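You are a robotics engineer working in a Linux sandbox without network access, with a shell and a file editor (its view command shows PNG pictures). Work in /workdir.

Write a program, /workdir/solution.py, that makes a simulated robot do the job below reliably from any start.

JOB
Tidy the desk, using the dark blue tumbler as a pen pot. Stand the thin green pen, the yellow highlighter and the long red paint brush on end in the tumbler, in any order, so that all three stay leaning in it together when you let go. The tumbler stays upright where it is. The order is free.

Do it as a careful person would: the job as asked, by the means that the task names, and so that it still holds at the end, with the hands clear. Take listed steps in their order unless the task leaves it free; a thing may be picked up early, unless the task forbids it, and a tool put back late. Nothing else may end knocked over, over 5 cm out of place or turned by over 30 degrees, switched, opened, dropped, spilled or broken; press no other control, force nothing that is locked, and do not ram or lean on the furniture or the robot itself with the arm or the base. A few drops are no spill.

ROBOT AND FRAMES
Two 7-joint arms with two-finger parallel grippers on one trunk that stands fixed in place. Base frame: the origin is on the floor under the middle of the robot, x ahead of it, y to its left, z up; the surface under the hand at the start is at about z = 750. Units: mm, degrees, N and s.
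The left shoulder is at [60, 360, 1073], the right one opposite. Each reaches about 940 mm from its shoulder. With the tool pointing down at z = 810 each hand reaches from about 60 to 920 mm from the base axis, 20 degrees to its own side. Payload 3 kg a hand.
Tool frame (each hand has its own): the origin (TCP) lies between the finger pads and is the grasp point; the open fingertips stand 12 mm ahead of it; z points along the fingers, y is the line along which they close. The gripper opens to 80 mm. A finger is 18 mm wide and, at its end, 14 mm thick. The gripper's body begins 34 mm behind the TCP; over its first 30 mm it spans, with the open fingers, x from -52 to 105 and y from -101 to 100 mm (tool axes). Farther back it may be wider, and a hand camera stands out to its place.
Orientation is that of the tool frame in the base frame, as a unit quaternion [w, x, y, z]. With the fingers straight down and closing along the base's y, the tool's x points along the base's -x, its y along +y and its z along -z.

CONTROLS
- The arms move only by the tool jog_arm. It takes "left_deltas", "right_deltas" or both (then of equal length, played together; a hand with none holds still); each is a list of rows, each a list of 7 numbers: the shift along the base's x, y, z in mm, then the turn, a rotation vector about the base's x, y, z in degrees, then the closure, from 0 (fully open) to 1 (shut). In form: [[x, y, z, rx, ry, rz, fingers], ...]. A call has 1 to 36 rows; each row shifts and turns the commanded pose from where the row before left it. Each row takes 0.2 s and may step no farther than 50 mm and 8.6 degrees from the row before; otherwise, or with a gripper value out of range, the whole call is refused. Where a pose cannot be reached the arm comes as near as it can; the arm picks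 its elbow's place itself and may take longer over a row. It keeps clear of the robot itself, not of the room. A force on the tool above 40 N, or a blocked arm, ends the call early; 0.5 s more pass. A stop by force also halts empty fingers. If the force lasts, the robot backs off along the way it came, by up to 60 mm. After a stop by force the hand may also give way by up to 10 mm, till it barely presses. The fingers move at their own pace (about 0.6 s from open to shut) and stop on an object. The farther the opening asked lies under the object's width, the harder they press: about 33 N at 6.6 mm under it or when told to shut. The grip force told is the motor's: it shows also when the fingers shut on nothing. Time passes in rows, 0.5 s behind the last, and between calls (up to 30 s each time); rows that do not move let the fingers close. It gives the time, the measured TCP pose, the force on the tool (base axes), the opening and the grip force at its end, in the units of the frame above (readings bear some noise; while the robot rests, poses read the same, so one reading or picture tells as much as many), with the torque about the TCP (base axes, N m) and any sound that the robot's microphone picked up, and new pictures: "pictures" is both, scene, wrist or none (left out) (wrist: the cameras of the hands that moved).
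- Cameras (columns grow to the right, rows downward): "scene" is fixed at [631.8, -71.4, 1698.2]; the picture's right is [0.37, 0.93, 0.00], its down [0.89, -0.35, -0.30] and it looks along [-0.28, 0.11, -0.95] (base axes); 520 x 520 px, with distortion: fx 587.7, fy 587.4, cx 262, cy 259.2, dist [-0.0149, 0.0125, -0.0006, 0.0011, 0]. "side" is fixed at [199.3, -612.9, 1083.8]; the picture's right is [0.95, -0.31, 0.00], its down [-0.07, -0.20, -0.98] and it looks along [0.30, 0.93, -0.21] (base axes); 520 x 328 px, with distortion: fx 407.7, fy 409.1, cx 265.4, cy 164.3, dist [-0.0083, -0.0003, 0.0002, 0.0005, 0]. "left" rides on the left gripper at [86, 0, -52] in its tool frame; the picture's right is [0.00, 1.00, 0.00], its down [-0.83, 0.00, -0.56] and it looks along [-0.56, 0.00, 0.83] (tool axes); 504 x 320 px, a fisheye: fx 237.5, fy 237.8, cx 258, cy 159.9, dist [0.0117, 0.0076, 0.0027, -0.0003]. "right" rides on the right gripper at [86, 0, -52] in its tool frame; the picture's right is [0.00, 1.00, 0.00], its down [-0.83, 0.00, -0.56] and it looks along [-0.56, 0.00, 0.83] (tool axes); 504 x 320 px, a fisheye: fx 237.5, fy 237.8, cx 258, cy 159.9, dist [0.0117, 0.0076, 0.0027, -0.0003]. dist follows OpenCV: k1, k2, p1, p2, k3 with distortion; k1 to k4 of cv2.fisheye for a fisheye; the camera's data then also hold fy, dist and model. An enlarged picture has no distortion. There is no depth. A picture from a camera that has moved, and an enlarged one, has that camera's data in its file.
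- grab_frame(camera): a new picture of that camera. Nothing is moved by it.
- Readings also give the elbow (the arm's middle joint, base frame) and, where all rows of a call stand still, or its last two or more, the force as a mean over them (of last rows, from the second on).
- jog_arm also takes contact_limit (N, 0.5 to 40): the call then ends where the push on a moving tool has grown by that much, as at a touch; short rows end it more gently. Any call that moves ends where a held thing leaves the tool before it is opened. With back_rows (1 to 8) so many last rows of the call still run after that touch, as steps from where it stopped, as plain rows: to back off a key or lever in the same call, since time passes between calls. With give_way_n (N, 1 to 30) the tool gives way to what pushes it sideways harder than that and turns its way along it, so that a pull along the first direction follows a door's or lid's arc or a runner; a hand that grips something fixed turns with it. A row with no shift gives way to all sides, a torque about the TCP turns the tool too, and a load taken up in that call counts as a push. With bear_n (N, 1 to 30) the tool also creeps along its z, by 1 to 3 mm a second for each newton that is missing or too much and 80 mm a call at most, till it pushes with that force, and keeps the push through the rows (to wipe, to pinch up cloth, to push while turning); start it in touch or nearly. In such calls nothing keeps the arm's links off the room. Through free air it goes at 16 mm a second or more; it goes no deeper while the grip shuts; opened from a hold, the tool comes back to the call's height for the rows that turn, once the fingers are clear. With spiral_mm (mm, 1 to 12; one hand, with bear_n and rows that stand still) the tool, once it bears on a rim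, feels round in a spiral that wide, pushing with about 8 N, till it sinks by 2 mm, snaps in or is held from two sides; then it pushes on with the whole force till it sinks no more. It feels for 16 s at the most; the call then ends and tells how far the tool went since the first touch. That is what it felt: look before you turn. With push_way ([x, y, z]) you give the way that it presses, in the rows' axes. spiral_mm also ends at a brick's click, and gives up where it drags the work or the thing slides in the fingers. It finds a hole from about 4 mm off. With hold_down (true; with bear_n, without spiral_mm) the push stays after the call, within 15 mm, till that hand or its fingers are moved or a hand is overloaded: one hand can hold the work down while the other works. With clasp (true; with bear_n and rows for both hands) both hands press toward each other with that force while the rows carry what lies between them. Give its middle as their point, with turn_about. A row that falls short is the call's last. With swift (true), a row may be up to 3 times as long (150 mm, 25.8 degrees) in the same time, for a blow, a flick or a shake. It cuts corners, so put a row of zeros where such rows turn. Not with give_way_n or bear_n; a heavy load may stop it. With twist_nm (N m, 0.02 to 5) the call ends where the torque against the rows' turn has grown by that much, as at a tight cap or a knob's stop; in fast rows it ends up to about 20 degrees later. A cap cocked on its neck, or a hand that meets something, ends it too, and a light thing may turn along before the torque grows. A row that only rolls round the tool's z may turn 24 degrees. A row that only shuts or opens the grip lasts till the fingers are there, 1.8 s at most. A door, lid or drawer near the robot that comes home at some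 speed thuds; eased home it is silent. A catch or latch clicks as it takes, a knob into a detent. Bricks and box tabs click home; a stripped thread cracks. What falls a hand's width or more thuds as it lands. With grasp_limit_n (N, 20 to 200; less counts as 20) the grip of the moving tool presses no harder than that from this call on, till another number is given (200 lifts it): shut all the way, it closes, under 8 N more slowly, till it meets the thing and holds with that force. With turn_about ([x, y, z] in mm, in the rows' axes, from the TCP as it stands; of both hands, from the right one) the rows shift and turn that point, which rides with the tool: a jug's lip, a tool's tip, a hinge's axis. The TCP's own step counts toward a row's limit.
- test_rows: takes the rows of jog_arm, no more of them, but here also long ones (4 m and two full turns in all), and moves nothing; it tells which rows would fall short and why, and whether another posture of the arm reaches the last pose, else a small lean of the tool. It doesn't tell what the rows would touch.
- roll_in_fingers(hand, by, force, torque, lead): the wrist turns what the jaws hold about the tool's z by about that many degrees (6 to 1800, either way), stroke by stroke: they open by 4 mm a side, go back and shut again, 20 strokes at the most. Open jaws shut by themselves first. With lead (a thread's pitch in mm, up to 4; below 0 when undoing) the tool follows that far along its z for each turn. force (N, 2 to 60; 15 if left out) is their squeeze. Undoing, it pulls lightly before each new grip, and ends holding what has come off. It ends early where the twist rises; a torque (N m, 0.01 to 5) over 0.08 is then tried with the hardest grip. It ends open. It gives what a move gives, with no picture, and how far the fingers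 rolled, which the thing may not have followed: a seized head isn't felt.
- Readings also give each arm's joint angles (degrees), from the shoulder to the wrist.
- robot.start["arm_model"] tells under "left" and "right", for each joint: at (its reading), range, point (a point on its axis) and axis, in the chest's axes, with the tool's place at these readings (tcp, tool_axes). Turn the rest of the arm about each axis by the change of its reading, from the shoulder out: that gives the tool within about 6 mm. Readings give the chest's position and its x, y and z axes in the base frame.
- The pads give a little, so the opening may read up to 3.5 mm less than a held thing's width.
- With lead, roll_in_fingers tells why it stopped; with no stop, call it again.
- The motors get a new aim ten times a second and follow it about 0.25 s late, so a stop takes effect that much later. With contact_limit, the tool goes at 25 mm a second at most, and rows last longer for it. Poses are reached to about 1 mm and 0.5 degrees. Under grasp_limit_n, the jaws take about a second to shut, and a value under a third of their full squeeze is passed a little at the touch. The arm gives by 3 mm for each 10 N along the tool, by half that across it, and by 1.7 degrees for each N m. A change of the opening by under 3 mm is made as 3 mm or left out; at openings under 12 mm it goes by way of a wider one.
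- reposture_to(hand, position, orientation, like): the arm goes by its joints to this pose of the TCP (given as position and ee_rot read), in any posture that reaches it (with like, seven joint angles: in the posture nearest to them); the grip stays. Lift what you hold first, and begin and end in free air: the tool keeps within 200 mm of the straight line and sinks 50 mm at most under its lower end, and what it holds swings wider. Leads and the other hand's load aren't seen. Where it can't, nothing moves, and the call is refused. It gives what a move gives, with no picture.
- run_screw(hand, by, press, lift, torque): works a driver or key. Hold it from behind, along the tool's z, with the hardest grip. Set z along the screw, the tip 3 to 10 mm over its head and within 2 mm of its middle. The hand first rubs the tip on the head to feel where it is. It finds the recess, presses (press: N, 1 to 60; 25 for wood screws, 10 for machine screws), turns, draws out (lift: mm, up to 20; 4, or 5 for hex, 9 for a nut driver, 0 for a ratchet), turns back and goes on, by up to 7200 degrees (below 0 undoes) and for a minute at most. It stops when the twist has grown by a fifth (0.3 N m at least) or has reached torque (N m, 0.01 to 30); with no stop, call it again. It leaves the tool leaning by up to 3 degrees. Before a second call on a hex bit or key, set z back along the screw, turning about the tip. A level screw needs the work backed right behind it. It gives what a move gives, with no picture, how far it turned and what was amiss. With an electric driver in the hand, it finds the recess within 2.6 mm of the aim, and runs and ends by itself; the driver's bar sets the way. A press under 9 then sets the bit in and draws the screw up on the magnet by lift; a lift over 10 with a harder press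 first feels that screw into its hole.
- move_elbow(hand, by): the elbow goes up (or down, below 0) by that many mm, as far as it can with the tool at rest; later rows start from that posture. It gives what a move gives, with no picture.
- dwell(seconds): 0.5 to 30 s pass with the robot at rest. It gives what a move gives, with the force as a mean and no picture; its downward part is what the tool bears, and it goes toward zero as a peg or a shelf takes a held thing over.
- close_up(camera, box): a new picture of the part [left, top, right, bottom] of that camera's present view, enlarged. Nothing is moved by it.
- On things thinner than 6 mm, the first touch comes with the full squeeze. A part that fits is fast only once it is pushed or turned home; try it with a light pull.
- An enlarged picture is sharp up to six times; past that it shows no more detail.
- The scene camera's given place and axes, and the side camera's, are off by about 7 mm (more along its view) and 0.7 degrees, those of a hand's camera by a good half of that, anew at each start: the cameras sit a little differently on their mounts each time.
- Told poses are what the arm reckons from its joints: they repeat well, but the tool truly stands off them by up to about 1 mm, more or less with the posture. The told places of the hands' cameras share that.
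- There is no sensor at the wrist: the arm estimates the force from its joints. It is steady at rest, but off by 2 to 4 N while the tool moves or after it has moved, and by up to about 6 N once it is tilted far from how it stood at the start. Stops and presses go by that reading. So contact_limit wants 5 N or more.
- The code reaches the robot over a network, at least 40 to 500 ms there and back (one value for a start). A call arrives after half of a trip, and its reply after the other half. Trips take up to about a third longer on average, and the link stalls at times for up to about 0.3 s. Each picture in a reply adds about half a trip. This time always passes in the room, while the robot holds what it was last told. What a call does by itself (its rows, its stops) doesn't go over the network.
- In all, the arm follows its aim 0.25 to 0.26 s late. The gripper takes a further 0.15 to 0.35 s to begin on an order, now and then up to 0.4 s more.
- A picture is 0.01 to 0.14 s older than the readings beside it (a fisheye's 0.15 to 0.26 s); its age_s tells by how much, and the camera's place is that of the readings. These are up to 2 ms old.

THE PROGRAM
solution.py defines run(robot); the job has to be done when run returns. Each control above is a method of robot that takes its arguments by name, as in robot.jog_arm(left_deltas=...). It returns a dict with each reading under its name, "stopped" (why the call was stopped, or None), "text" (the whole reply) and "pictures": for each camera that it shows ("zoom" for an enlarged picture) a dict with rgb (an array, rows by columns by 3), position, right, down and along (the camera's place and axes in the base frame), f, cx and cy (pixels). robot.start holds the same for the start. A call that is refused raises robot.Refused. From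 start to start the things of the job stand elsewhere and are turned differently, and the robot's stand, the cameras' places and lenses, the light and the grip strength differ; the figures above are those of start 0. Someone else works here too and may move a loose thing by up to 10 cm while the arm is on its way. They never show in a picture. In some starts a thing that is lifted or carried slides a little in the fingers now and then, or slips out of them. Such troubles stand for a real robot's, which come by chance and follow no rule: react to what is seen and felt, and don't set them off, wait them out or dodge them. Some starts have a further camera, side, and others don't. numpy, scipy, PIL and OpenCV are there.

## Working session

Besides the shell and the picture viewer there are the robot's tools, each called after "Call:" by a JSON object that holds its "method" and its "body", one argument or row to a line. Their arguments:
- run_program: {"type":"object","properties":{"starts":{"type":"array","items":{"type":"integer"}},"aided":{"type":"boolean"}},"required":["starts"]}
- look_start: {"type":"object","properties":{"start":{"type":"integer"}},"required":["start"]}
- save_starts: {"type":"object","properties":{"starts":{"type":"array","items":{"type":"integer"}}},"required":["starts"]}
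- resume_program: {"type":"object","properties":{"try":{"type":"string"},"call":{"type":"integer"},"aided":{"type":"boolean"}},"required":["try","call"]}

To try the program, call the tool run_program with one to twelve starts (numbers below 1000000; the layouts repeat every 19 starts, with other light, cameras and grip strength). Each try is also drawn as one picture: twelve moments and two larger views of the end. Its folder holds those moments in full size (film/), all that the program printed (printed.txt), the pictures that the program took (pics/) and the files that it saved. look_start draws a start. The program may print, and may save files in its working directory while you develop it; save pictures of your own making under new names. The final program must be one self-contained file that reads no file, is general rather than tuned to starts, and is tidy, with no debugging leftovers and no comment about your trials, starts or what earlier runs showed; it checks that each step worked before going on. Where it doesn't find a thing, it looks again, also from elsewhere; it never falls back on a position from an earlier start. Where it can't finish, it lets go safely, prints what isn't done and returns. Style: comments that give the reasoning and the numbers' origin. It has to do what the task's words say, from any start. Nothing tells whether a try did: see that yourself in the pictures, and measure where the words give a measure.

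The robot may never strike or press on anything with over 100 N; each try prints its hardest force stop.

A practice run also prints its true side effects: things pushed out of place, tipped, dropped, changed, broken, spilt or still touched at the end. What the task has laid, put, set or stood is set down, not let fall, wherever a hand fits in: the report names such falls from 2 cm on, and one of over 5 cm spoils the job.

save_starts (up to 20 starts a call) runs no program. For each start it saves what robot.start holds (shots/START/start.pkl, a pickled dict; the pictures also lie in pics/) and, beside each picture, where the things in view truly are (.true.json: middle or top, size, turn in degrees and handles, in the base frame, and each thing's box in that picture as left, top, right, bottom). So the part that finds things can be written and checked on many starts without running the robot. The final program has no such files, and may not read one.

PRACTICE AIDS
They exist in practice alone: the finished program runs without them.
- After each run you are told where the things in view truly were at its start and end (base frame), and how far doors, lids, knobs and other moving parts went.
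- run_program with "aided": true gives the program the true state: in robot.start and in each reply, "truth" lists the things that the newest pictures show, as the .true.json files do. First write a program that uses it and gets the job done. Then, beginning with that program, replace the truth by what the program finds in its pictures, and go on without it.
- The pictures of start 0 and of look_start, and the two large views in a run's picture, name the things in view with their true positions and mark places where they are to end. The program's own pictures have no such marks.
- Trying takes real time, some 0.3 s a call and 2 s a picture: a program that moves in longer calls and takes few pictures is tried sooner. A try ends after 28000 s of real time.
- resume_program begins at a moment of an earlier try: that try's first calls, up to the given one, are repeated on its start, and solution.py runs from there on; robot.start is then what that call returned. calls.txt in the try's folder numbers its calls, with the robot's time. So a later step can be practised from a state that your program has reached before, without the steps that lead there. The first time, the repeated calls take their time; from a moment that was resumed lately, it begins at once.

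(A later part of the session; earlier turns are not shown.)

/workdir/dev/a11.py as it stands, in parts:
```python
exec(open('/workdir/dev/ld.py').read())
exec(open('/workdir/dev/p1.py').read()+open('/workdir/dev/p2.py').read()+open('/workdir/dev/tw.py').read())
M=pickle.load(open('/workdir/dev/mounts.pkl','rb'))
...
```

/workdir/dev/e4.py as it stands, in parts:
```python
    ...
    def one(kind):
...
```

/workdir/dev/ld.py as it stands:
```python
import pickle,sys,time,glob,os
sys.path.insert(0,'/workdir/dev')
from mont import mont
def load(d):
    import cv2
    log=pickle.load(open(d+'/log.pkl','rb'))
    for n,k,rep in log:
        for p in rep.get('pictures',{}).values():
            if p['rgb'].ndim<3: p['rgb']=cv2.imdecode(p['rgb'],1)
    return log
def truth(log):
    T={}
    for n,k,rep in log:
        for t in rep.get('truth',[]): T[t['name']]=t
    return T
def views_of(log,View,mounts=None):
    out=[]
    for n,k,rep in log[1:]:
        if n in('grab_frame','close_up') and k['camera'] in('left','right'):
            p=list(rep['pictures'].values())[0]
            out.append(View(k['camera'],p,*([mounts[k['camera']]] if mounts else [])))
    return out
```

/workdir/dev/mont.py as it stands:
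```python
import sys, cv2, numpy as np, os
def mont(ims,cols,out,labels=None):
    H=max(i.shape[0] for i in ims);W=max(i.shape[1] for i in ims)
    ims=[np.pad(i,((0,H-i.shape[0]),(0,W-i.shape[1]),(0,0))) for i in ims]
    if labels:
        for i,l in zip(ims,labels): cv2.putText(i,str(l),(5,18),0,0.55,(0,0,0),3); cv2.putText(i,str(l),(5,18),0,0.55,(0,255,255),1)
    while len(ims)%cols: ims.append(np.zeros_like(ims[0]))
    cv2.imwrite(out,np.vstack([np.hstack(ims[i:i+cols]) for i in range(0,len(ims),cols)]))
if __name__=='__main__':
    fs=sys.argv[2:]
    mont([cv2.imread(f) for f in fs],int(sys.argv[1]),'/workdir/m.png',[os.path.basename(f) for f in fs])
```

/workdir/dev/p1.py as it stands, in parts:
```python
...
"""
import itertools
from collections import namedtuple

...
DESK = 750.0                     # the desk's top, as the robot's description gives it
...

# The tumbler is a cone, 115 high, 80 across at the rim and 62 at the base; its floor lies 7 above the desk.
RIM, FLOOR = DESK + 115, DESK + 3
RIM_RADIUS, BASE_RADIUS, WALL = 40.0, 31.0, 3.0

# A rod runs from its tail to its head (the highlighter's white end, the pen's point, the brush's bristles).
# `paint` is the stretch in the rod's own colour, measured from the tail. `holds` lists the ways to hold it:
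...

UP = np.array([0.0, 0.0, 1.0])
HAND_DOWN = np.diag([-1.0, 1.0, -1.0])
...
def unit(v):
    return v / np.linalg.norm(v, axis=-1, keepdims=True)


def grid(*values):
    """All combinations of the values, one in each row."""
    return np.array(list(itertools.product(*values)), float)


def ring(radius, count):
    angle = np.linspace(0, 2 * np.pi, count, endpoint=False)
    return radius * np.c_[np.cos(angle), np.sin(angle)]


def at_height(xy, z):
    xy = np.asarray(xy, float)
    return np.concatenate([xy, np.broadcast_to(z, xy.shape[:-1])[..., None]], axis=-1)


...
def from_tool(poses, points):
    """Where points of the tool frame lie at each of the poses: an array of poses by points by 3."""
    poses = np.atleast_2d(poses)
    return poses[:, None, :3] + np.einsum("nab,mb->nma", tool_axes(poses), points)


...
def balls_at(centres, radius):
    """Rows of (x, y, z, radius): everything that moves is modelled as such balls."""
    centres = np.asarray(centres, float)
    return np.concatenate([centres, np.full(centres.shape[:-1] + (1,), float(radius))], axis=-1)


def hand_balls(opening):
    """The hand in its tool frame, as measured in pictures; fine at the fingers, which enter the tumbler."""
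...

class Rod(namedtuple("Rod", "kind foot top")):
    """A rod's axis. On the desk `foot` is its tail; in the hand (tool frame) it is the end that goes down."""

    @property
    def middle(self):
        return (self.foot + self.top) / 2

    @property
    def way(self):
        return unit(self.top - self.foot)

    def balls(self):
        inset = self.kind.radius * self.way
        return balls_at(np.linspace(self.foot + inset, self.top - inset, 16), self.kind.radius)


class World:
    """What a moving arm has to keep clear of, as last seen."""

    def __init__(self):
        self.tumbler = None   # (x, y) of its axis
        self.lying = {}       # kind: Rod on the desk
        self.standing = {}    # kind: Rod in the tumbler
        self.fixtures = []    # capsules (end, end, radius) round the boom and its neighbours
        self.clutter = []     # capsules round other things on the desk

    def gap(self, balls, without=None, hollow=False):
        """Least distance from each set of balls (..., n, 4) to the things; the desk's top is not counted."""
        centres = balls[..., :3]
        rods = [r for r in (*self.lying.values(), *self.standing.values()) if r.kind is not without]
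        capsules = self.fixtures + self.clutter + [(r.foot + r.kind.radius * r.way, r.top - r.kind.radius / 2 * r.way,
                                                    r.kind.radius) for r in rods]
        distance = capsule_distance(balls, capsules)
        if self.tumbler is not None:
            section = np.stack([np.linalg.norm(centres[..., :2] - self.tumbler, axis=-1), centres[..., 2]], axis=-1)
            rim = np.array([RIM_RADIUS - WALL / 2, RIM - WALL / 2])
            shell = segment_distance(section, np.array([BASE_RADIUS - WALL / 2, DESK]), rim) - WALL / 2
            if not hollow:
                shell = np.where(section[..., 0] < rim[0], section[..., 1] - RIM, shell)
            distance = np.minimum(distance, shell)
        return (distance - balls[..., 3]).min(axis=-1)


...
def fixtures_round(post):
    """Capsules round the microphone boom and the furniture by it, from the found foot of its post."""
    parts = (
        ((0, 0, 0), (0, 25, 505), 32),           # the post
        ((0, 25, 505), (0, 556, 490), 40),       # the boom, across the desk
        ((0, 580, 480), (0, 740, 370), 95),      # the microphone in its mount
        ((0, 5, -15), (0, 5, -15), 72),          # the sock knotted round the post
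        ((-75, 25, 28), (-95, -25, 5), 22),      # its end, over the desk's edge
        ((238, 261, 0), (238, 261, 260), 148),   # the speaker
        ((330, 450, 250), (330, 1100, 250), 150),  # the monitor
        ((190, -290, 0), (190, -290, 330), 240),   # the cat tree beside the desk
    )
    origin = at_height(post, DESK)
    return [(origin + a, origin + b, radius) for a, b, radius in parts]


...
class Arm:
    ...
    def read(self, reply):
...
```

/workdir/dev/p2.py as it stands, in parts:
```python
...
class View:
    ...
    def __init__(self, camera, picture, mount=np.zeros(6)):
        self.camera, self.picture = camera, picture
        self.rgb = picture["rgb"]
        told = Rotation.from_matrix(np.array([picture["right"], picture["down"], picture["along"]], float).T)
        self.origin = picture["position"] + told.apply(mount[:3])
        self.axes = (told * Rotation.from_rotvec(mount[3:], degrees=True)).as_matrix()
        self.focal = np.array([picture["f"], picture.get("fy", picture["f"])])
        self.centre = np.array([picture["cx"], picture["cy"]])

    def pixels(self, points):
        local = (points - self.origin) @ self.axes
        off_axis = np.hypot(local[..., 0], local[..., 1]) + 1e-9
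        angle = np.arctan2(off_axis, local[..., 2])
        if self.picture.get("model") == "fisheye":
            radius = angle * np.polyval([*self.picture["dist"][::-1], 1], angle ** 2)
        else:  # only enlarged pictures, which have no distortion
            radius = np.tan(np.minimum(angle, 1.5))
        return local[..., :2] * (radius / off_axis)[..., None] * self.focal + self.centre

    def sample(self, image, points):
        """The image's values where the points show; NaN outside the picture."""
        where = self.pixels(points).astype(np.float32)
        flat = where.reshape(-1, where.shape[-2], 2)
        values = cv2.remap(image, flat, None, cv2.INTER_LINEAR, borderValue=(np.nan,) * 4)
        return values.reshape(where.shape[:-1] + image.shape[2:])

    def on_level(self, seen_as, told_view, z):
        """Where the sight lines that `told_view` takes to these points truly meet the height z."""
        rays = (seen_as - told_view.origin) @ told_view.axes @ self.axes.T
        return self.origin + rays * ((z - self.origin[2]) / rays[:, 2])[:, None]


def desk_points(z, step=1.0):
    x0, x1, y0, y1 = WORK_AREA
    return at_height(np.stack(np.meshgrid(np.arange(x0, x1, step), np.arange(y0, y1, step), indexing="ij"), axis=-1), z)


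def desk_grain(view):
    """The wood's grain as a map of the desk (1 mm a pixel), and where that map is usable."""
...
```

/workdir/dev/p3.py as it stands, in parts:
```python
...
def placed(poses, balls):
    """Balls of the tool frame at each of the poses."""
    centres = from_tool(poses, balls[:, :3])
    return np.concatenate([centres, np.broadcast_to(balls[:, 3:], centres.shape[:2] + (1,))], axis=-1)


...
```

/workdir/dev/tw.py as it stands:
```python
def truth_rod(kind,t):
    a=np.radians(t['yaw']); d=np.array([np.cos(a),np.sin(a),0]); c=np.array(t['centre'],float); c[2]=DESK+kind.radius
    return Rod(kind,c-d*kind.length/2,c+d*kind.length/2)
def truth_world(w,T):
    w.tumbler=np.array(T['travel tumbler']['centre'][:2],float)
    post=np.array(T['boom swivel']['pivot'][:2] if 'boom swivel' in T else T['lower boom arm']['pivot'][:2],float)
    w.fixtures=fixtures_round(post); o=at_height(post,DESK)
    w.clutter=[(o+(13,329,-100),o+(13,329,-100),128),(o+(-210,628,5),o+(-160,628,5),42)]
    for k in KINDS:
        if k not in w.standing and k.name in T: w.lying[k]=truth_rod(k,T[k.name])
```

View /workdir/m.png

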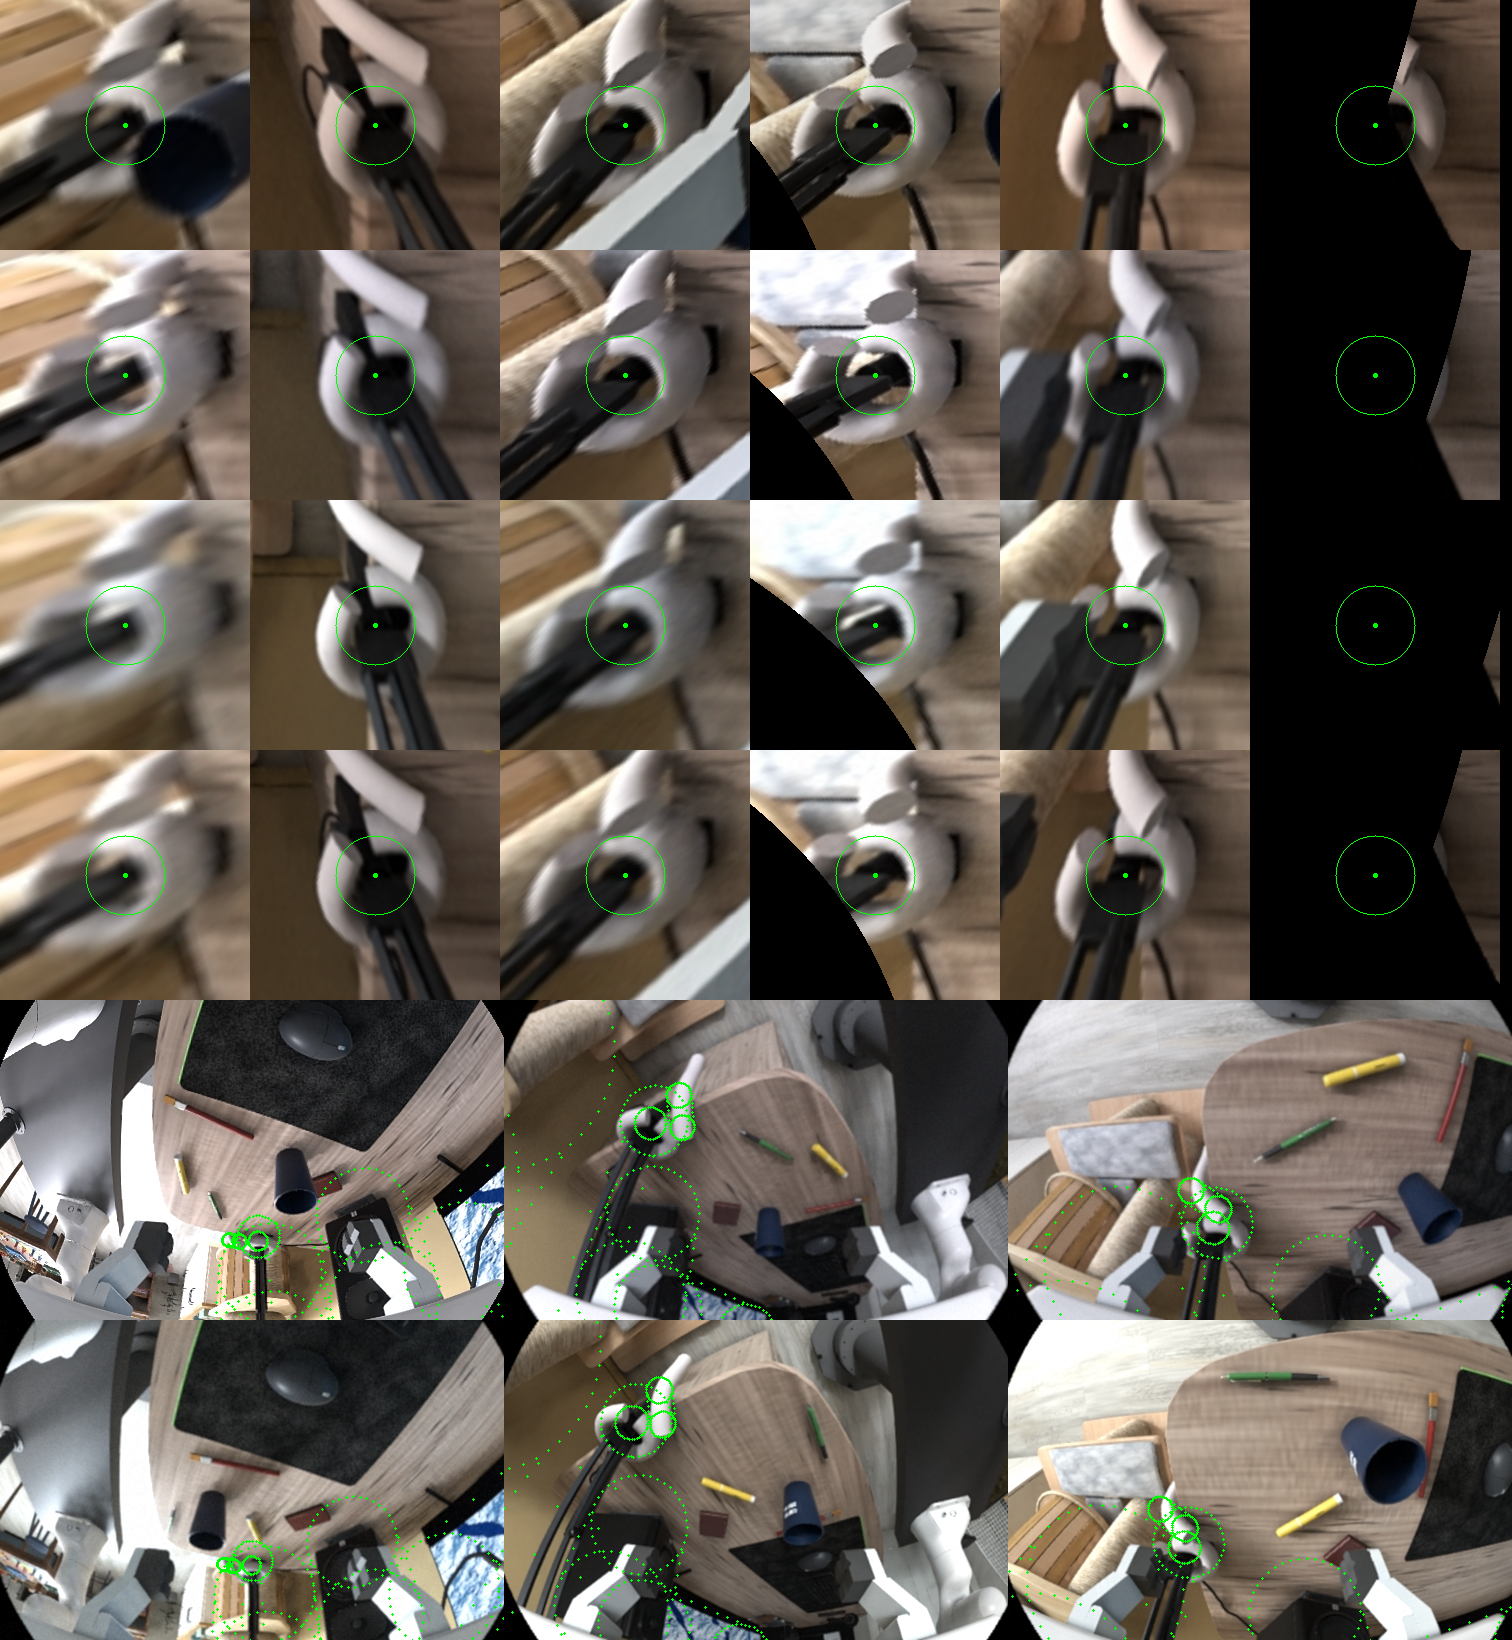

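```bash
cd /workdir && python3 - <<'EOF'
s=open('dev/p1.py').read()
a=s.index("# A rod runs from its tail"); b=s.index("UP = np.array")
s=s[:a]+'''# A rod runs from its tail to its head (the highlighter's cap, the pen's point, the brush's bristles).
# `bands` are its stretches of colour, (from, to, tone, weight) measured from the tail, its own paint first.
# `holds` are the ways to hold it, (head down?, distance from the foot to the pinch, cost): the pinch has to
# stay about at the rim, 112 over the floor, and leave some length beyond it. A brush is kept bristles up.
Kind = namedtuple("Kind", "name length radius bands holds")
HIGHLIGHTER = Kind("highlighter", 122, 8.5, ((7, 122, "yellow", 1), (0, 7, "white", 0.1)), ((True, 110, 0), (False, 110, 0)))
PEN = Kind("pen", 142, 5.0, ((8, 90, "green", 1), (90, 124, "dark", 0.3)), ((True, 122, 0), (False, 120, 4)))
BRUSH = Kind("paint brush", 183, 6.0, ((0, 140, "red", 1), (160, 183, "yellow", 0.3)), ((False, 130, 0), (False, 150, 8)))
KINDS = (HIGHLIGHTER, PEN, BRUSH)  # shortest first: the fingers then stay above what is already in the tumbler

'''+s[b:]
s=s.replace("its floor lies 7 above","its floor lies 3 above").replace("((0, 5, -15), (0, 5, -15), 72), ","((0, 5, -8), (0, 5, -8), 72),   ")
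a=s.index("class Rod("); b=s.index("class World:")
s=s[:a]+'''class Rod(namedtuple("Rod", "kind foot top head_down")):
    """A rod's axis. `foot` is the end that goes down into the tumbler: the head if `head_down`, else the tail."""

    @property
    def middle(self):
        return (self.foot + self.top) / 2

    @property
    def way(self):
        return unit(self.top - self.foot)

    def with_foot(self, head_down):
        return self if head_down == self.head_down else Rod(self.kind, self.top, self.foot, head_down)

    def apart(self, other):
        """How far the ends of two sightings of the rod lie apart."""
        other = other.with_foot(self.head_down)
        return max(np.linalg.norm(self.foot - other.foot), np.linalg.norm(self.top - other.top))

    def balls(self):
        inset = self.kind.radius * self.way
        return balls_at(np.linspace(self.foot + inset, self.top - inset, 16), self.kind.radius)


'''+s[b:]
open('dev/p1.py','w').write(s)
s=open('dev/tw.py').read(); s=s.replace("c+d*kind.length/2)","c+d*kind.length/2,False)"); open('dev/tw.py','w').write(s)
s=open('dev/p2.py').read()
s=s.replace('''        self.centre = np.array([picture["cx"], picture["cy"]])
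''','''        self.centre = np.array([picture["cx"], picture["cy"]])
        self.hidden = np.zeros(self.rgb.shape[:2], np.uint8)

    def hide(self, balls):
        """Mark what these balls (a hand) cover, so that it counts neither for nor against a thing."""
        sight = balls[:, :3] - self.origin
        balls = balls[unit(sight) @ self.axes[:, 2] > 0.2]
        across = unit(np.cross(balls[:, :3] - self.origin, self.axes[:, 2] + 1e-3))
        centres = self.pixels(balls[:, :3])
        radii = np.linalg.norm(self.pixels(balls[:, :3] + across * balls[:, 3:]) - centres, axis=-1)
        for centre, radius in zip(centres, radii):
            cv2.circle(self.hidden, tuple(int(c) for c in centre), int(radius), 1, -1)
        self.hidden = cv2.morphologyEx(self.hidden, cv2.MORPH_CLOSE, np.ones((15, 15), np.uint8))

    @functools.cached_property
    def tones(self):
        """How much each pixel looks like each colour, from about 0 (the desk's wood) to 1.

        Ratios of the channels don't change with the exposure. As logarithms of (red/green, blue/green), wood is
        (0.15, -0.1), the highlighter (0.15, -0.75), the pen (-0.35, -0.4), the brush (0.7, -0.05) and the tumbler
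        (-0.2, 0.35); against the light all are paler."""
        red, green, blue = np.log(self.rgb.astype(np.float32) + 8).transpose(2, 0, 1)
        u, v = red - green, blue - green
        tones = {"yellow": (-v - 0.15 + np.minimum(u, 0)) / 0.55,
                 "green": (0.03 - np.maximum(u, v)) / 0.3,
                 "red": (u - 0.1 + np.minimum(v, 0)) / 0.45,
                 "blue": (v - u + 0.25) / 0.6,
                 "white": (blue - 3.6) / 1.5 - 2 * np.abs(u - v),
                 "dark": (5.2 - (red + green + blue) / 3) / 1.3}
        return {name: np.where(self.hidden, np.nan, np.clip(tone, 0, 1.4)) for name, tone in tones.items()}
''')
s=s.replace('''        flat = where.reshape(-1, where.shape[-2], 2)
        values = cv2.remap(image, flat, None, cv2.INTER_LINEAR, borderValue=(np.nan,) * 4)
        return values.reshape(where.shape[:-1] + image.shape[2:])
''','''        values = cv2.remap(image, where.reshape(len(where), -1, 2), None, cv2.INTER_LINEAR, borderValue=(np.nan,) * 4)
        return values.reshape(where.shape[:-1] + image.shape[2:])

    def tone(self, name, points):
        return self.sample(self.tones[name], points)
''')
open('dev/p2.py','w').write(s)
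s=open('dev/p1.py').read(); s=s.replace("import itertools\n","import functools\nimport itertools\n"); open('dev/p1.py','w').write(s)
EOF
cat > dev/p2b.py <<'EOF'


# ---------------------------------------------------------------- finding things
#
# Each thing is found by laying its known shape over the pictures at many places and scoring the contrast
# between the shape's inside and what lies just outside it.

def known_mean(values, axis):
    """The mean of the values that are not NaN; 0 where there are none."""
    return np.nansum(values, axis=axis) / np.maximum(np.isfinite(values).sum(axis=axis), 1)


def climb(score, start, step):
    """Search round `start` in ever finer steps: the best parameters and their score."""
    offsets = grid(*[(0, -1, 1, -2, 2)] * len(start)) * step
    for scale in (1, 1 / 2, 1 / 4, 1 / 8):
        trials = start + offsets * scale
        scores = score(trials)
        start = trials[scores.argmax()]
    return start, scores.max()


def band_contrast(view, tone, points, ways, radius):
    """At points on the axes of rods (rods by points by 3): by how much the rod's tone passes that on its two sides."""
    across = unit(np.cross(ways[:, None], points - view.origin))
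    near, far = 1.25 * radius + 1, 1.25 * radius + 4
    offsets = np.array([-far, -near, -0.7 * radius, 0, 0.7 * radius, near, far])
    values = view.tone(tone, points[:, :, None] + offsets[:, None] * across[:, :, None])
    sides = values[..., :2].mean(axis=-1), values[..., 5:].mean(axis=-1)
    return values[..., 2:5].mean(axis=-1) - (np.fmax(*sides) + known_mean(np.stack(sides), 0)) / 2


def rod_score(views, kind, tails, ways):
    """How well rods with these tails and directions fit the views: about 1 for a clear sight, 0 for none."""
    total = 0
    for view, (begin, end, tone, weight) in itertools.product(views, kind.bands):
        inside = np.linspace(begin + 1, end - 1, max(int(end - begin) // 3, 3))
        beyond = np.r_[begin - np.arange(1, 14, 3), end + np.arange(1, 14, 3)]  # the colour has to stop there
        points = tails[:, None] + np.r_[inside, beyond][:, None] * ways[:, None]
        contrast = np.nan_to_num(band_contrast(view, tone, points, ways, kind.radius))
        net = contrast[:, :len(inside)].sum(axis=1) - np.maximum(contrast[:, len(inside):], 0).sum(axis=1)
        total = total + weight * net / len(inside)
    return total / len(views)


def level_way(degrees):
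    return at_height(np.stack([np.cos(np.radians(degrees)), np.sin(np.radians(degrees))], axis=-1), 0)


def lying_candidates(views, kind, count=3):
    """Middles and directions of the likeliest bars of the rod's paint on a map of the desk (2 mm a pixel)."""
    begin, end, tone, _ = kind.bands[0]
    points = desk_points(DESK + kind.radius, 2.0)
    seen = known_mean(np.array([view.tone(tone, points) for view in views]), 0).astype(np.float32)
    x, y = np.mgrid[-80:81:2, -80:81:2]
    angles, responses = np.arange(0, 180, 7.5), []
    for way in level_way(angles):
        along, across = x * way[0] + y * way[1], y * way[0] - x * way[1]
        bars = [(np.abs(along) < (end - begin) / 2) & (np.abs(across - side * (2 * kind.radius + 5)) < 4) for side in (-1, 0, 1)]
        left, middle, right = (cv2.filter2D(seen, -1, np.float32(bar / bar.sum())) for bar in bars)
        responses.append(middle - np.maximum(left, right))
    responses = np.array(responses)
    for _ in range(count):
        k, i, j = np.unravel_index(responses.argmax(), responses.shape)
        yield points[i, j], angles[k]
        responses[:, max(i - 20, 0):i + 21, max(j - 20, 0):j + 21] = 0


def find_lying(views, kind):
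    """The best fit of the rod lying on the desk, and its score."""
    paint_middle = sum(kind.bands[0][:2]) / 2
    best, most = None, -np.inf
    for (centre, angle), flip in itertools.product(lying_candidates(views, kind), (0, 180)):
        def place(trials):
            ways = level_way(angle + flip + trials[:, 2])
            return centre + (trials[:, :1] - paint_middle) * ways + trials[:, 1:2] * np.cross(UP, ways), ways

        values, score = climb(lambda trials: rod_score(views, kind, *place(trials)), np.zeros(3), (6, 2, 2))
        if score > most:
            (tail,), (way,) = place(values[None])
            best, most = Rod(kind, tail, tail + kind.length * way, False), score
    return best, most


def find_held(view, pose, held):
    """The rod in the hand at `pose`, seen from the side, and its score.

    The pads keep it in the tool's x-z plane, in which it can slide along itself, creep across and pivot."""
    kind = held.kind
    reach = -held.foot @ held.way
    pinch, tilt = held.foot + reach * held.way, np.arctan2(held.way[2], held.way[0])

    def place(trials):
        angle = tilt + np.radians(trials[:, 2])
        ways = np.c_[np.cos(angle), 0 * angle, np.sin(angle)]
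        feet = pinch + (trials[:, :1] - reach) * ways + trials[:, 1:2] * np.cross((0, 1, 0), ways)
        return feet, feet + kind.length * ways

    def score(trials):
        feet, tops = (from_tool(pose, ends)[0] for ends in place(trials))
        tails, heads = (tops, feet) if held.head_down else (feet, tops)
        return rod_score([view], kind, tails, unit(heads - tails)) - 0.003 * np.abs(trials[:, 1])

    trials = grid(np.arange(-36, 37, 6), (-4, 0, 4), np.arange(-60, 61, 2.5))
    values, most = climb(score, trials[score(trials).argmax()], (3, 1.5, 1.2))
    (foot,), (top,) = place(values[None])
    return Rod(kind, foot, top, held.head_down), most


def tumbler_score(views, centres, offset):
    """The contrast in blue across the tumbler's outline, `offset` mm to either side, for each place of its axis."""
    flare = (RIM_RADIUS - BASE_RADIUS) / (RIM - DESK)
    share = np.linspace(0.06, 0.94, 8)
    total = 0
    for view in views:
        toward = view.origin[:2] - centres
        # The sides show where the sight lines graze the cone; between them, the base's near arc and the rim's far one.
        graze = np.arccos(np.clip((BASE_RADIUS + flare * (view.origin[2] - DESK)) / np.linalg.norm(toward, axis=1), -1, 1))[:, None]
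        angle = np.arctan2(toward[:, 1], toward[:, 0])[:, None] + np.hstack(
            [graze * (2 * share - 1), np.pi + (np.pi - graze) * (2 * share - 1), graze + 0 * share, -graze + 0 * share])
        height = np.r_[0 * share, 1 + 0 * share, share, share][:, None] * (RIM - DESK)
        outward = level_way(np.degrees(angle))
        points = at_height(centres, DESK)[:, None] + outward * (BASE_RADIUS + flare * height) + height * UP
        tangents = np.where(np.arange(32)[:, None] < 16, np.cross(UP, outward), UP + flare * outward)
        normals = unit(np.cross(tangents, points - view.origin))
        normals *= np.sign(np.sum(normals * (points - at_height(centres, (RIM + DESK) / 2)[:, None]), axis=-1, keepdims=True))
        contrast = 0
        for tone, weight in (("blue", 0.7), ("dark", 0.3)):
            contrast = contrast + weight * (view.tone(tone, points - offset * normals) - view.tone(tone, points + offset * normals))
        total = total + np.nan_to_num(contrast).mean(axis=1)
    return total / len(views)


def find_tumbler(views, near=None):
    """The best place for the upright tumbler's axis, anywhere or within someone's 10 cm of `near`, and its score."""
    trials = desk_points(0, 7.0)[..., :2].reshape(-1, 2)
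    if near is not None:
        trials = trials[np.linalg.norm(trials - near, axis=1) < 125]
    scores = tumbler_score(views, trials, 6)
    start, _ = climb(lambda centres: tumbler_score(views, centres, 3.5), trials[scores.argmax()], (3, 3))
    centre, _ = climb(lambda centres: tumbler_score(views, centres, 2), start, (1, 1))
    return centre, tumbler_score(views, centre[None], 4)[0]


def find_post(views):
    """The foot of the microphone boom's dark post, with a white sock knotted round it 28 mm over the desk, and its score."""
    def score(centres):
        axis = at_height(centres, DESK + 28)[:, None]
        sock, post = axis + at_height(ring(45, 16), 0), axis + np.outer(np.arange(0, 200, 20), (0, 0.05, 1))
        return np.mean([np.nan_to_num(view.tone("white", sock) - 0.4).mean(axis=1)
                        + np.nan_to_num(view.tone("dark", post) - 0.7).mean(axis=1) for view in views], axis=0)

    trials = desk_points(0, 8.0)[..., :2].reshape(-1, 2)
    return climb(score, trials[score(trials).argmax()], (4, 4))
EOF
cat > dev/a12.py <<'EOF'
exec(open('/workdir/dev/ld.py').read())
exec(''.join(open(f'/workdir/dev/{f}.py').read() for f in('p1','p2','p2b','p3','tw')))
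M=pickle.load(open('/workdir/dev/mounts.pkl','rb'))
np.set_printoptions(precision=1,suppress=True,linewidth=190)
def pose_of(v):
    a=np.array([v.picture[k] for k in('right','down','along')],float).T; cam=np.array([[0,1,0],[-.83,0,-.56],[-.56,0,.83]]).T; R=Rotation.from_matrix(a@cam.T).as_matrix()
    return np.r_[v.picture['position']-R@(86,0,-52),Rotation.from_matrix(R@HAND_DOWN).as_euler('ZXY',degrees=True)]
if __name__=='__main__':
  for s in range(12):
    log=load(f'/workdir/runs/004_start{s}'); V=views_of(log,View,M[s]); T=truth(log)
    for v in V: v.hide(placed(pose_of(v),hand_balls(80))[0])
    t=time.time(); out=[s]
    p,sc=find_post([V[i] for i in(0,2,4,5,6,8,9,10)]); out+=['post',p-T['boom swivel']['pivot'][:2],round(sc,2)]
    for vs in((0,2),(0,),(2,),(4,5,6,8,9,10)):
        c,sc=find_tumbler([V[i] for i in vs]); out+=['T',c-T['travel tumbler']['centre'][:2],round(sc,2)]
    print(*out); out=['   ']
    for k in KINDS:
        tr=truth_rod(k,T[k.name])
        for vs in((0,2),(4,5,6,8,9,10)):
            r,sc=find_lying([V[i] for i in vs],k); d=r.middle-tr.middle
            out+=[k.name[:2],np.array([d@tr.way,d@np.cross(UP,tr.way),np.degrees(np.arccos(np.clip(r.way@tr.way,-1,1)))]),round(sc,2)]
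    print(*out,round(time.time()-t,1))
EOF
python3 dev/a12.py
```

```text
0 post [7.  6.5] 0.39 T [-2.4 -0.6] 0.52 T [-4.5  1. ] 0.46 T [-0.6  0.5] 0.6 T [-0.8  0.8] 0.51
    hi [ 1.8 -0.1  0.8] 0.72 hi [ 0.6 -1.4  0.2] 0.83 pe [2.9 1.4 0.2] 0.62 pe [3.3 1.  0.2] 0.94 pa [ 0.8 -2.4  0.2] 0.86 pa [ 0.2 -2.   0. ] 1.0 4.6
1 post [-3.   5.5] 0.53 T [-1.   5.4] 0.52 T [-2.2  3.9] 0.59 T [0.8 8.6] 0.49 T [-0.1  2. ] 0.63
    hi [4.6 0.8 1.8] 0.56 hi [0.2 0.8 0.5] 0.81 pe [1.6 1.9 0.2] 0.72 pe [1.6 2.3 0.2] 0.96 pa [-0.3  0.5  0.5] 0.82 pa [0.7 0.4 1. ] 0.79 4.6
2 post [5.5 6.5] 0.46 T [ 1.6 -0.1] 0.64 T [0.4 4.1] 0.45 T [ 1.8 -0.5] 0.79 T [0.8 0.5] 0.64
    hi [ 11.2  -0.9 179.8] 0.45 hi [ 1.1 -0.8  0.7] 0.74 pe [1.1 2.  0.5] 0.68 pe [-0.   1.8  1. ] 1.01 pa [-0.3 -0.6  0.8] 0.93 pa [ 0.3 -0.3  0.3] 0.88 4.6
3 post [ 6.5 10. ] 0.52 T [1. 4.] 0.51 T [-0.8  6.4] 0.37 T [1.6 3.6] 0.64 T [1.1 2. ] 0.62
    hi [-1.9  0.5  0.8] 0.65 hi [-0.2 -0.   0.5] 0.79 pe [2.9 0.2 1. ] 0.63 pe [2.3 0.1 0.7] 0.52 pa [0.2 0.1 0.2] 0.73 pa [0.3 0.1 0.2] 0.91 4.9
4 post [6. 8.] 0.44 T [1.2 4.4] 0.54 T [ 1.2 -1. ] 0.53 T [3.2 6.2] 0.62 T [1.5 1.4] 0.6
    hi [0.6 0.1 0.5] 0.53 hi [-1.9 -1.2  0.5] 0.7 pe [1.4 2.1 0.5] 0.7 pe [1.4 1.7 0.2] 1.06 pa [ 1.  -0.4  0.8] 0.82 pa [0.3 0.2 0.5] 1.01 5.0
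5 post [-7.   7.5] 0.45 T [-0.2  3.6] 0.48 T [-6.   1.2] 0.47 T [0.9 4.6] 0.53 T [0.4 0.9] 0.66
    hi [ 10.8   2.5 179.5] 0.74 hi [0.8 0.3 0.5] 0.89 pe [ 2.3 -0.2  0.7] 0.77 pe [ 1.5 -0.4  0.3] 0.84 pa [ 0.8 -1.9  0. ] 0.81 pa [ 0.  -1.1  0. ] 1.06 5.5
6 post [-2.5  1.5] 0.51 T [4.1 4.4] 0.46 T [-6.5  4.8] 0.31 T [3.5 3.8] 0.62 T [1.6 1.1] 0.56
    hi [0.9 1.6 0.8] 0.61 hi [1.4 2.  0. ] 0.73 pe [ 2.3 -0.5  0.7] 0.64 pe [ 3.  -0.9  1. ] 0.64 pa [-1.5 -0.1  0. ] 0.46 pa [-0.7 -0.4  0.5] 0.86 5.1
7 post [ 4.5 12.5] 0.39 T [-0.2  2.6] 0.54 T [-0.9  3.2] 0.49 T [-0.1  2.6] 0.57 T [-0.6 -0.2] 0.58
    hi [ 0.  -2.1  0.5] 0.81 hi [-1.3 -0.2  0.2] 0.94 pe [ 2.3 -0.8  0.2] 0.78 pe [ 1.  -0.3  0.2] 1.02 pa [ 0.3 -1.2  0.2] 0.93 pa [-1.2 -1.   0. ] 1.04 4.9
8 post [-1.5  4. ] 0.3 T [-0.4  2. ] 0.51 T [-1.9 -3.6] 0.28 T [-0.4  1.9] 0.74 T [0.4 1.9] 0.46
    hi [ 2.7 -0.3  0. ] 0.72 hi [ 1.9 -0.5  0. ] 0.69 pe [2.  0.9 1.3] 0.68 pe [2.7 0.6 1.5] 0.89 pa [-0.5  0.1  0.2] 0.83 pa [-0.5  0.8  0. ] 1.05 5.0
9 post [-5.   0.5] 0.44 T [0.  4.8] 0.53 T [-1.8  5.6] 0.46 T [-0.4  3.5] 0.61 T [-1.1  1. ] 0.63
    hi [ 1.2 -0.7  0. ] 0.69 hi [ 1.2 -0.7  0.5] 0.8 pe [1.6 1.7 0. ] 0.72 pe [1.6 1.2 0.5] 1.09 pa [ 0.2 -1.2  0. ] 0.86 pa [-0.3 -1.2  0.2] 0.85 5.1
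10 post [-4.   1.5] 0.46 T [1.6 2.4] 0.52 T [ 3.5 -2.4] 0.36 T [0.6 2.4] 0.68 T [-0.9  0.5] 0.59
    hi [-0.9  0.3  0.2] 0.73 hi [ 0.6 -1.   0.2] 0.84 pe [1.6 0.6 0.5] 0.71 pe [0.5 1.4 0.2] 1.05 pa [-0.6 -0.3  0. ] 0.91 pa [-0.3  0.2  0. ] 1.12 4.9
11 post [5. 7.] 0.47 T [1.5 2.6] 0.62 T [-0.8  5.4] 0.41 T [1.5 2.8] 0.81 T [0.5 1. ] 0.55
    hi [ 12.5  -0.7 180. ] 0.63 hi [ 10.6  -0.8 179.5] 0.55 pe [3.5 1.1 0.3] 0.85 pe [3.5 1.4 0.8] 0.91 pa [-0.6  0.5  0. ] 0.81 pa [-0.8  0.6  0. ] 1.02 4.9
```

```bash
cd /workdir && cat > dev/a13.py <<'EOF'
__name__='x'; exec(open('/workdir/dev/a12.py').read())
np.set_printoptions(precision=2,suppress=True,linewidth=190)
acc=[]; offs=[]
for s in range(12):
    log=load(f'/workdir/runs/004_start{s}'); V=views_of(log,View,M[s]); T=truth(log); c=np.array(T['travel tumbler']['centre'][:2])
    for a,b in((0,1),(2,3)):
        raw,z=V[a],V[b]; g=np.stack(np.meshgrid(np.arange(504.),np.arange(504.)),-1); P=z.origin+np.concatenate([(g-z.centre)/z.focal,np.ones((504,504,1))],-1)@z.axes.T
        A=np.nan_to_num(raw.sample(raw.rgb.mean(-1).astype(np.float32),P)); B=cv2.GaussianBlur(z.rgb.mean(-1).astype(np.float32),(0,0),1.3)
        W=np.eye(2,3,dtype=np.float32); cc,W=cv2.findTransformECC(A,B,W,cv2.MOTION_AFFINE); offs.append([*(W@(252,252,1)-252),100*(W[0,0]-1),100*(W[1,1]-1)])
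    for i in (4,5,6,8,9,10,0,2):
        v=V[i]; v.hide(placed(pose_of(v),hand_balls(80))[0]); d=v.origin[:2]-c; az=np.arctan2(d[1],d[0]); gr=np.arccos(58/np.linalg.norm(d))
        zs=np.arange(760,866,10.); rs=np.arange(20,50,0.25)
        for sg in(1,-1):
            o=level_way(np.degrees(az+sg*gr)); P=at_height(c,0)+zs[:,None,None]*UP+rs[None,:,None]*o
            if i not in(0,2): acc.append(v.tone('blue',P)+v.tone('dark',P))
print(np.mean(offs,0),np.std(offs,0),z.centre,z.focal,{k:v for k,v in raw.picture.items() if k!='rgb'})
A=np.nanmean(acc,0); half=(A[:,:8].mean(1)+A[:,-8:].mean(1))/2
print([(z,rs[np.argmin(abs(a-h))]) for z,a,h in zip(zs,A,half)])
EOF
python3 dev/a13.py | sed 's/np.float64//g'
```

```text
[ 4.9   2.64  0.26 -1.33] [25.68 30.23  6.09 10.73] [251.8 251.5] [370.4 370.4] {'position': array([ 347.4, -354.6, 1109.1]), 'right': array([-0.91,  0.41,  0.  ]), 'down': array([0.29, 0.65, 0.7 ]), 'along': array([ 0.28,  0.64, -0.71]), 'f': 237.5, 'cx': 258.0, 'cy': 159.9, 'fy': 237.8, 'dist': array([ 0.01,  0.01,  0.  , -0.  ]), 'model': 'fisheye', 'age_s': 0.228}
[((760.0), (29.75)), ((770.0), (30.25)), ((780.0), (31.0)), ((790.0), (31.75)), ((800.0), (32.25)), ((810.0), (33.25)), ((820.0), (33.75)), ((830.0), (34.5)), ((840.0), (35.5)), ((850.0), (36.25)), ((860.0), (37.5))]/workdir/dev/a13.py:11: RuntimeWarning: invalid value encountered in arccos
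  v=V[i]; v.hide(placed(pose_of(v),hand_balls(80))[0]); d=v.origin[:2]-c; az=np.arctan2(d[1],d[0]); gr=np.arccos(58/np.linalg.norm(d))
```

```bash
cd /workdir && python3 - <<'EOF'
s=open('dev/p1.py').read()
s=s.replace("RIM_RADIUS, BASE_RADIUS, WALL = 40.0, 31.0, 3.0","RIM_RADIUS, BASE_RADIUS, WALL = 39.5, 30.0, 2.5").replace("80 across at the rim and 62 at the base","79 across at the rim and 60 at the base")
s=s.replace('(0, 7, "white", 0.1)','(0, 7, "white", 0.3)').replace('((8, 90, "green", 1), (90, 124, "dark", 0.3))','((10, 92, "green", 1), (92, 125, "dark", 0.3))')
open('dev/p1.py','w').write(s)
s=open('dev/p2b.py').read()
s=s.replace("outward * (BASE_RADIUS + flare * height)","outward * (BASE_RADIUS - 1 + flare * height)")
a=s.index("    total = 0\n    for view, (begin"); b=s.index("def level_way")
s=s[:a]+'''    total = 0
    for view, band in itertools.product(views, kind.bands):
        begin, end, tone, weight = band
        inside = np.linspace(begin + 1, end - 1, max((end - begin) // 3, 3))
        beyond = np.r_[begin - np.arange(1, 14, 3), end + np.arange(1, 14, 3)] if band is kind.bands[0] else []
        points = tails[:, None] + np.r_[inside, beyond][:, None] * ways[:, None]
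        contrast = np.nan_to_num(band_contrast(view, tone, points, ways, kind.radius))
        overrun = np.maximum(contrast[:, len(inside):], 0).sum(axis=1)  # the paint has to stop at its ends
        total = total + weight * (contrast[:, :len(inside)].sum(axis=1) - overrun) / len(inside)
    return total / len(views)


'''+s[b:]
open('dev/p2b.py','w').write(s)
s=open('dev/a13.py').read(); s=s.replace("print(np.mean(offs,0),np.std(offs,0)","print(np.array(offs)[:10],np.median(offs,0),list(raw.picture['down']),list(raw.picture['dist'])"); open('dev/a13.py','w').write(s)
EOF
python3 dev/a13.py 2>/dev/null| head -10 | cut -c1-400; python3 dev/a12.py
```

```text
[[ 16.87 -25.24   6.6    6.55]
 [ 14.56  23.36  -6.09  -6.12]
 [ 51.39 -13.65   3.5    3.48]
 [ 14.94  23.61  -6.08  -6.11]
 [  0.75   0.76  -0.1   -0.13]
 [  0.57   0.85  -0.04  -0.03]
 [ 17.16  32.32  -8.57  -8.6 ]
 [  1.98   0.34   0.19   0.1 ]
 [ 29.08 -94.64  -1.58  18.67]
 [ 35.93  -9.77   2.84   2.78]] [ 1.48  0.71 -0.07 -0.05] [np.float64(0.2942), np.float64(0.6513), np.float64(0.6995)] [np.float64(0.0117), np.float64(0.0076), np.float64(0.0027), np.float64(-0.0003)] [251.8 251.5] [370.4 370.4] {'position': array([ 347.4, -354.6, 1109.1]), 'right': array([-0.91,  0.41,  0.  ]), 'down': array([0.29, 0.65, 0.7 ]), 'along': array([ 0.28,  0.64, -0.71]), 'f': 237.5, 
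0 post [7.  6.5] 0.39 T [-0.1 -1.2] 0.65 T [-2.   0.8] 0.58 T [ 1.1 -1. ] 0.73 T [-0.6 -0.6] 0.59
    hi [ 1.1 -0.4  0.2] 0.8 hi [-0.2 -1.4  0. ] 0.98 pe [2.4 1.5 0.5] 0.65 pe [1.3 1.1 0. ] 0.95 pa [ 0.8 -2.4  0.2] 0.87 pa [-0.5 -2.2  0.2] 1.0 4.3
1 post [-3.   5.5] 0.53 T [-0.8  2.9] 0.63 T [-0.9  2.9] 0.71 T [1.8 6.6] 0.56 T [-0.2  1.2] 0.7
    hi [3.2 0.3 0.2] 0.61 hi [-0.6  0.8  0. ] 0.91 pe [-0.4  2.1  0.2] 0.73 pe [-0.4  2.4  0.5] 0.98 pa [-0.3  0.5  0.5] 0.82 pa [0.7 0.4 1. ] 0.8 4.1
2 post [5.5 6.5] 0.46 T [ 0.8 -0.5] 0.71 T [-0.5  2.8] 0.55 T [ 0.4 -1.6] 0.87 T [-0.1 -0.5] 0.69
    hi [ 2.  -1.   0.7] 0.58 hi [ 0.3 -0.9  1. ] 0.9 pe [-0.9  1.7  0.5] 0.7 pe [-1.3  1.8  1.2] 1.03 pa [-0.3 -0.6  0.8] 0.93 pa [-0.5 -0.3  0.3] 0.88 4.1
3 post [ 6.5 10. ] 0.52 T [0.6 1.1] 0.62 T [-1.6  4.2] 0.5 T [1.6 1. ] 0.76 T [0.6 1. ] 0.68
    hi [-1.9  0.8  1.3] 0.75 hi [-1.   0.   0.8] 0.92 pe [0.9 0.1 1.2] 0.65 pe [ 0.3 -0.1  1.2] 0.54 pa [0.2 0.1 0.2] 0.73 pa [-0.5  0.1  0.2] 0.92 4.5
4 post [6. 8.] 0.44 T [0.5 1.1] 0.67 T [0.2 1.8] 0.61 T [1.5 1.2] 0.73 T [0.6 0.9] 0.66
    hi [-0.1  0.1  0.5] 0.58 hi [-2.6 -1.2  0.3] 0.78 pe [-0.6  2.1  0.5] 0.74 pe [-0.6  1.7  0.2] 1.11 pa [ 1.  -0.4  0.8] 0.82 pa [-0.5  0.2  0.5] 1.02 4.4
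5 post [-7.   7.5] 0.45 T [-0.4 -0.1] 0.6 T [-3.  1.] 0.64 T [1.6 1.6] 0.58 T [-0.8 -1.5] 0.65
    hi [-1.4  2.7  1.5] 0.82 hi [-0.7  0.3  0.3] 0.98 pe [ 0.3 -0.2  1. ] 0.8 pe [-0.5 -0.3  0.5] 0.86 pa [ 0.8 -1.9  0. ] 0.81 pa [ 0.8 -1.1  0. ] 1.06 4.3
6 post [-2.5  1.5] 0.51 T [2.4 0.5] 0.52 T [-3.6  7.2] 0.37 T [2.4 0.8] 0.68 T [1.4 1.4] 0.63
    hi [1.  1.2 1.7] 0.72 hi [1.4 2.  0.5] 0.87 pe [ 0.3 -0.7  1.2] 0.65 pe [ 1.  -1.   1.5] 0.67 pa [-1.5  0.1  0. ] 0.46 pa [-1.5 -0.4  0.5] 0.87 4.3
7 post [ 4.5 12.5] 0.39 T [-0.8 -1. ] 0.64 T [-2.2 -0.2] 0.67 T [ 0.2 -0.1] 0.61 T [-1.  -1.6] 0.62
    hi [-1.5 -2.2  0.7] 0.91 hi [-1.3 -0.2  0.5] 1.04 pe [ 0.3 -0.5  0.2] 0.81 pe [-1.   0.1  0. ] 1.04 pa [ 0.3 -1.2  0.2] 0.94 pa [-1.2 -1.   0. ] 1.04 4.5
8 post [-1.5  4. ] 0.3 T [-1.2  0. ] 0.58 T [-3.1  2.2] 0.37 T [-1.2  0.1] 0.8 T [-1.6  1.2] 0.51
    hi [ 1.9 -0.2  0.2] 0.8 hi [-0.3 -0.5  0.2] 0.75 pe [2.2 0.9 1.3] 0.69 pe [0.7 0.4 1.5] 0.9 pa [0.3 0.1 0.2] 0.84 pa [-0.5  0.8  0. ] 1.06 4.7
9 post [-5.   0.5] 0.44 T [-0.2 -0.6] 0.67 T [-2.8  3.2] 0.6 T [0.2 0.1] 0.71 T [-1.5 -0.9] 0.71
    hi [ 0.5 -0.8  0.7] 0.79 hi [ 1.2 -0.7  0.2] 0.91 pe [0.3 1.7 0.5] 0.76 pe [-0.4  1.1  0.8] 1.13 pa [ 0.2 -1.2  0.2] 0.86 pa [-0.3 -1.2  0.2] 0.86 4.7
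10 post [-4.   1.5] 0.46 T [-0.6 -0.8] 0.61 T [ 0.1 -0.4] 0.45 T [-0.9 -1.1] 0.76 T [-1.8 -0.1] 0.65
    hi [-0.8  0.6  0.5] 0.8 hi [-0.1 -0.7  0. ] 0.93 pe [-0.4  0.9  0.2] 0.75 pe [-0.8  1.5  0.5] 1.07 pa [-0.6 -0.3  0. ] 0.91 pa [-1.1  0.2  0. ] 1.12 4.7
11 post [5. 7.] 0.47 T [0.8 0.5] 0.71 T [-0.4  3.4] 0.53 T [1.2 0.9] 0.88 T [0.1 0.4] 0.58
    hi [ 2.5 -0.4  0.5] 0.65 hi [ 10.6  -0.8 179.2] 0.52 pe [2.3 1.3 0.2] 0.88 pe [1.5 1.4 0.8] 0.92 pa [-1.3  0.4  0.2] 0.82 pa [-1.6  0.6  0. ] 1.03 4.4
```

```bash
cd /workdir && cat > dev/a14.py <<'EOF'
__name__='x'; exec(open('/workdir/dev/a12.py').read())
np.set_printoptions(precision=2,suppress=True,linewidth=190)
for s in range(6):
    log=load(f'/workdir/runs/004_start{s}'); V=views_of(log,View,M[s])
    for a,b in((0,1),(2,3)):
        raw,z=V[a],V[b]; g=np.stack(np.meshgrid(np.arange(504.),np.arange(504.)),-1); P=z.origin+np.concatenate([(g-z.centre)/z.focal,np.ones((504,504,1))],-1)@z.axes.T
        A=np.nan_to_num(raw.sample(raw.rgb.mean(-1).astype(np.float32),P)); B=cv2.GaussianBlur(z.rgb.mean(-1).astype(np.float32),(0,0),1.0); o=[]
        for i in range(60,440,40):
            for j in range(60,440,40):
                f=cv2.matchTemplate(B[i-28:i+29,j-28:j+29],A[i-22:i+23,j-22:j+23],cv2.TM_CCOEFF_NORMED); u,v=np.unravel_index(f.argmax(),f.shape)
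                if f[u,v]>0.95 and 0<u<12 and 0<v<12 and f[u,v]-max(f[0].max(),f[-1].max(),f[:,0].max(),f[:,-1].max())>0.03:
                    fine=[(l[0]-l[2])/(2*(l[0]-2*l[1]+l[2])) for l in(f[u-1:u+2,v],f[u,v-1:v+2])]; o.append((j,i,v-6+fine[1],u-6+fine[0]))
        o=np.array(o); X=np.c_[np.ones(len(o)),(o[:,:2]-252)/200]
        print(s,raw.camera,len(o),np.median(o[:,2:],0),np.linalg.lstsq(X,o[:,2:],rcond=None)[0].T.ravel(),z.centre,raw.centre)
EOF
python3 dev/a14.py
```

```text
Traceback (most recent call last):
  File "/workdir/dev/a14.py", line 13, in <module>
    o=np.array(o); X=np.c_[np.ones(len(o)),(o[:,:2]-252)/200]
                                            ~^^^^^^
IndexError: too many indices for array: array is 1-dimensional, but 2 were indexed
```

```bash
cd /workdir && cat > dev/a15.py <<'EOF'
__name__='x'; exec(open('/workdir/dev/a12.py').read())
ims=[]
for s in (0,1):
    log=load(f'/workdir/runs/004_start{s}'); V=views_of(log,View,M[s])
    for a,b in((0,1),(2,3)):
        raw,z=V[a],V[b]; g=np.stack(np.meshgrid(np.arange(504.),np.arange(504.)),-1); P=z.origin+np.concatenate([(g-z.centre)/z.focal,np.ones((504,504,1))],-1)@z.axes.T
        A=np.nan_to_num(raw.sample(raw.rgb.astype(np.float32),P)).astype(np.uint8); ims+=[A[...,::-1].copy(),z.rgb[...,::-1].copy()]
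        print({k:v for k,v in z.picture.items() if k!='rgb'})
mont(ims,4,'/workdir/m.png')
EOF
python3 dev/a15.py
```

```text
{'position': array([ 346.4,  455.4, 1112.4]), 'right': array([0.9, 0.4, 0. ]), 'down': array([ 0.3, -0.7,  0.7]), 'along': array([ 0.3, -0.6, -0.7]), 'f': 370.4, 'cx': 251.8, 'cy': 251.5, 'age_s': 0.253}
{'position': array([ 345.4, -355.8, 1109. ]), 'right': array([-0.9,  0.4,  0. ]), 'down': array([0.3, 0.7, 0.7]), 'along': array([ 0.3,  0.6, -0.7]), 'f': 370.4, 'cx': 251.8, 'cy': 251.5, 'age_s': 0.222}
{'position': array([ 346.4,  456.3, 1113.2]), 'right': array([0.9, 0.4, 0. ]), 'down': array([ 0.3, -0.7,  0.7]), 'along': array([ 0.3, -0.6, -0.7]), 'f': 370.4, 'cx': 251.8, 'cy': 251.5, 'age_s': 0.229}
{'position': array([ 346.2, -355. , 1109.5]), 'right': array([-0.9,  0.4,  0. ]), 'down': array([0.3, 0.7, 0.7]), 'along': array([ 0.3,  0.6, -0.7]), 'f': 370.4, 'cx': 251.8, 'cy': 251.5, 'age_s': 0.189}
```

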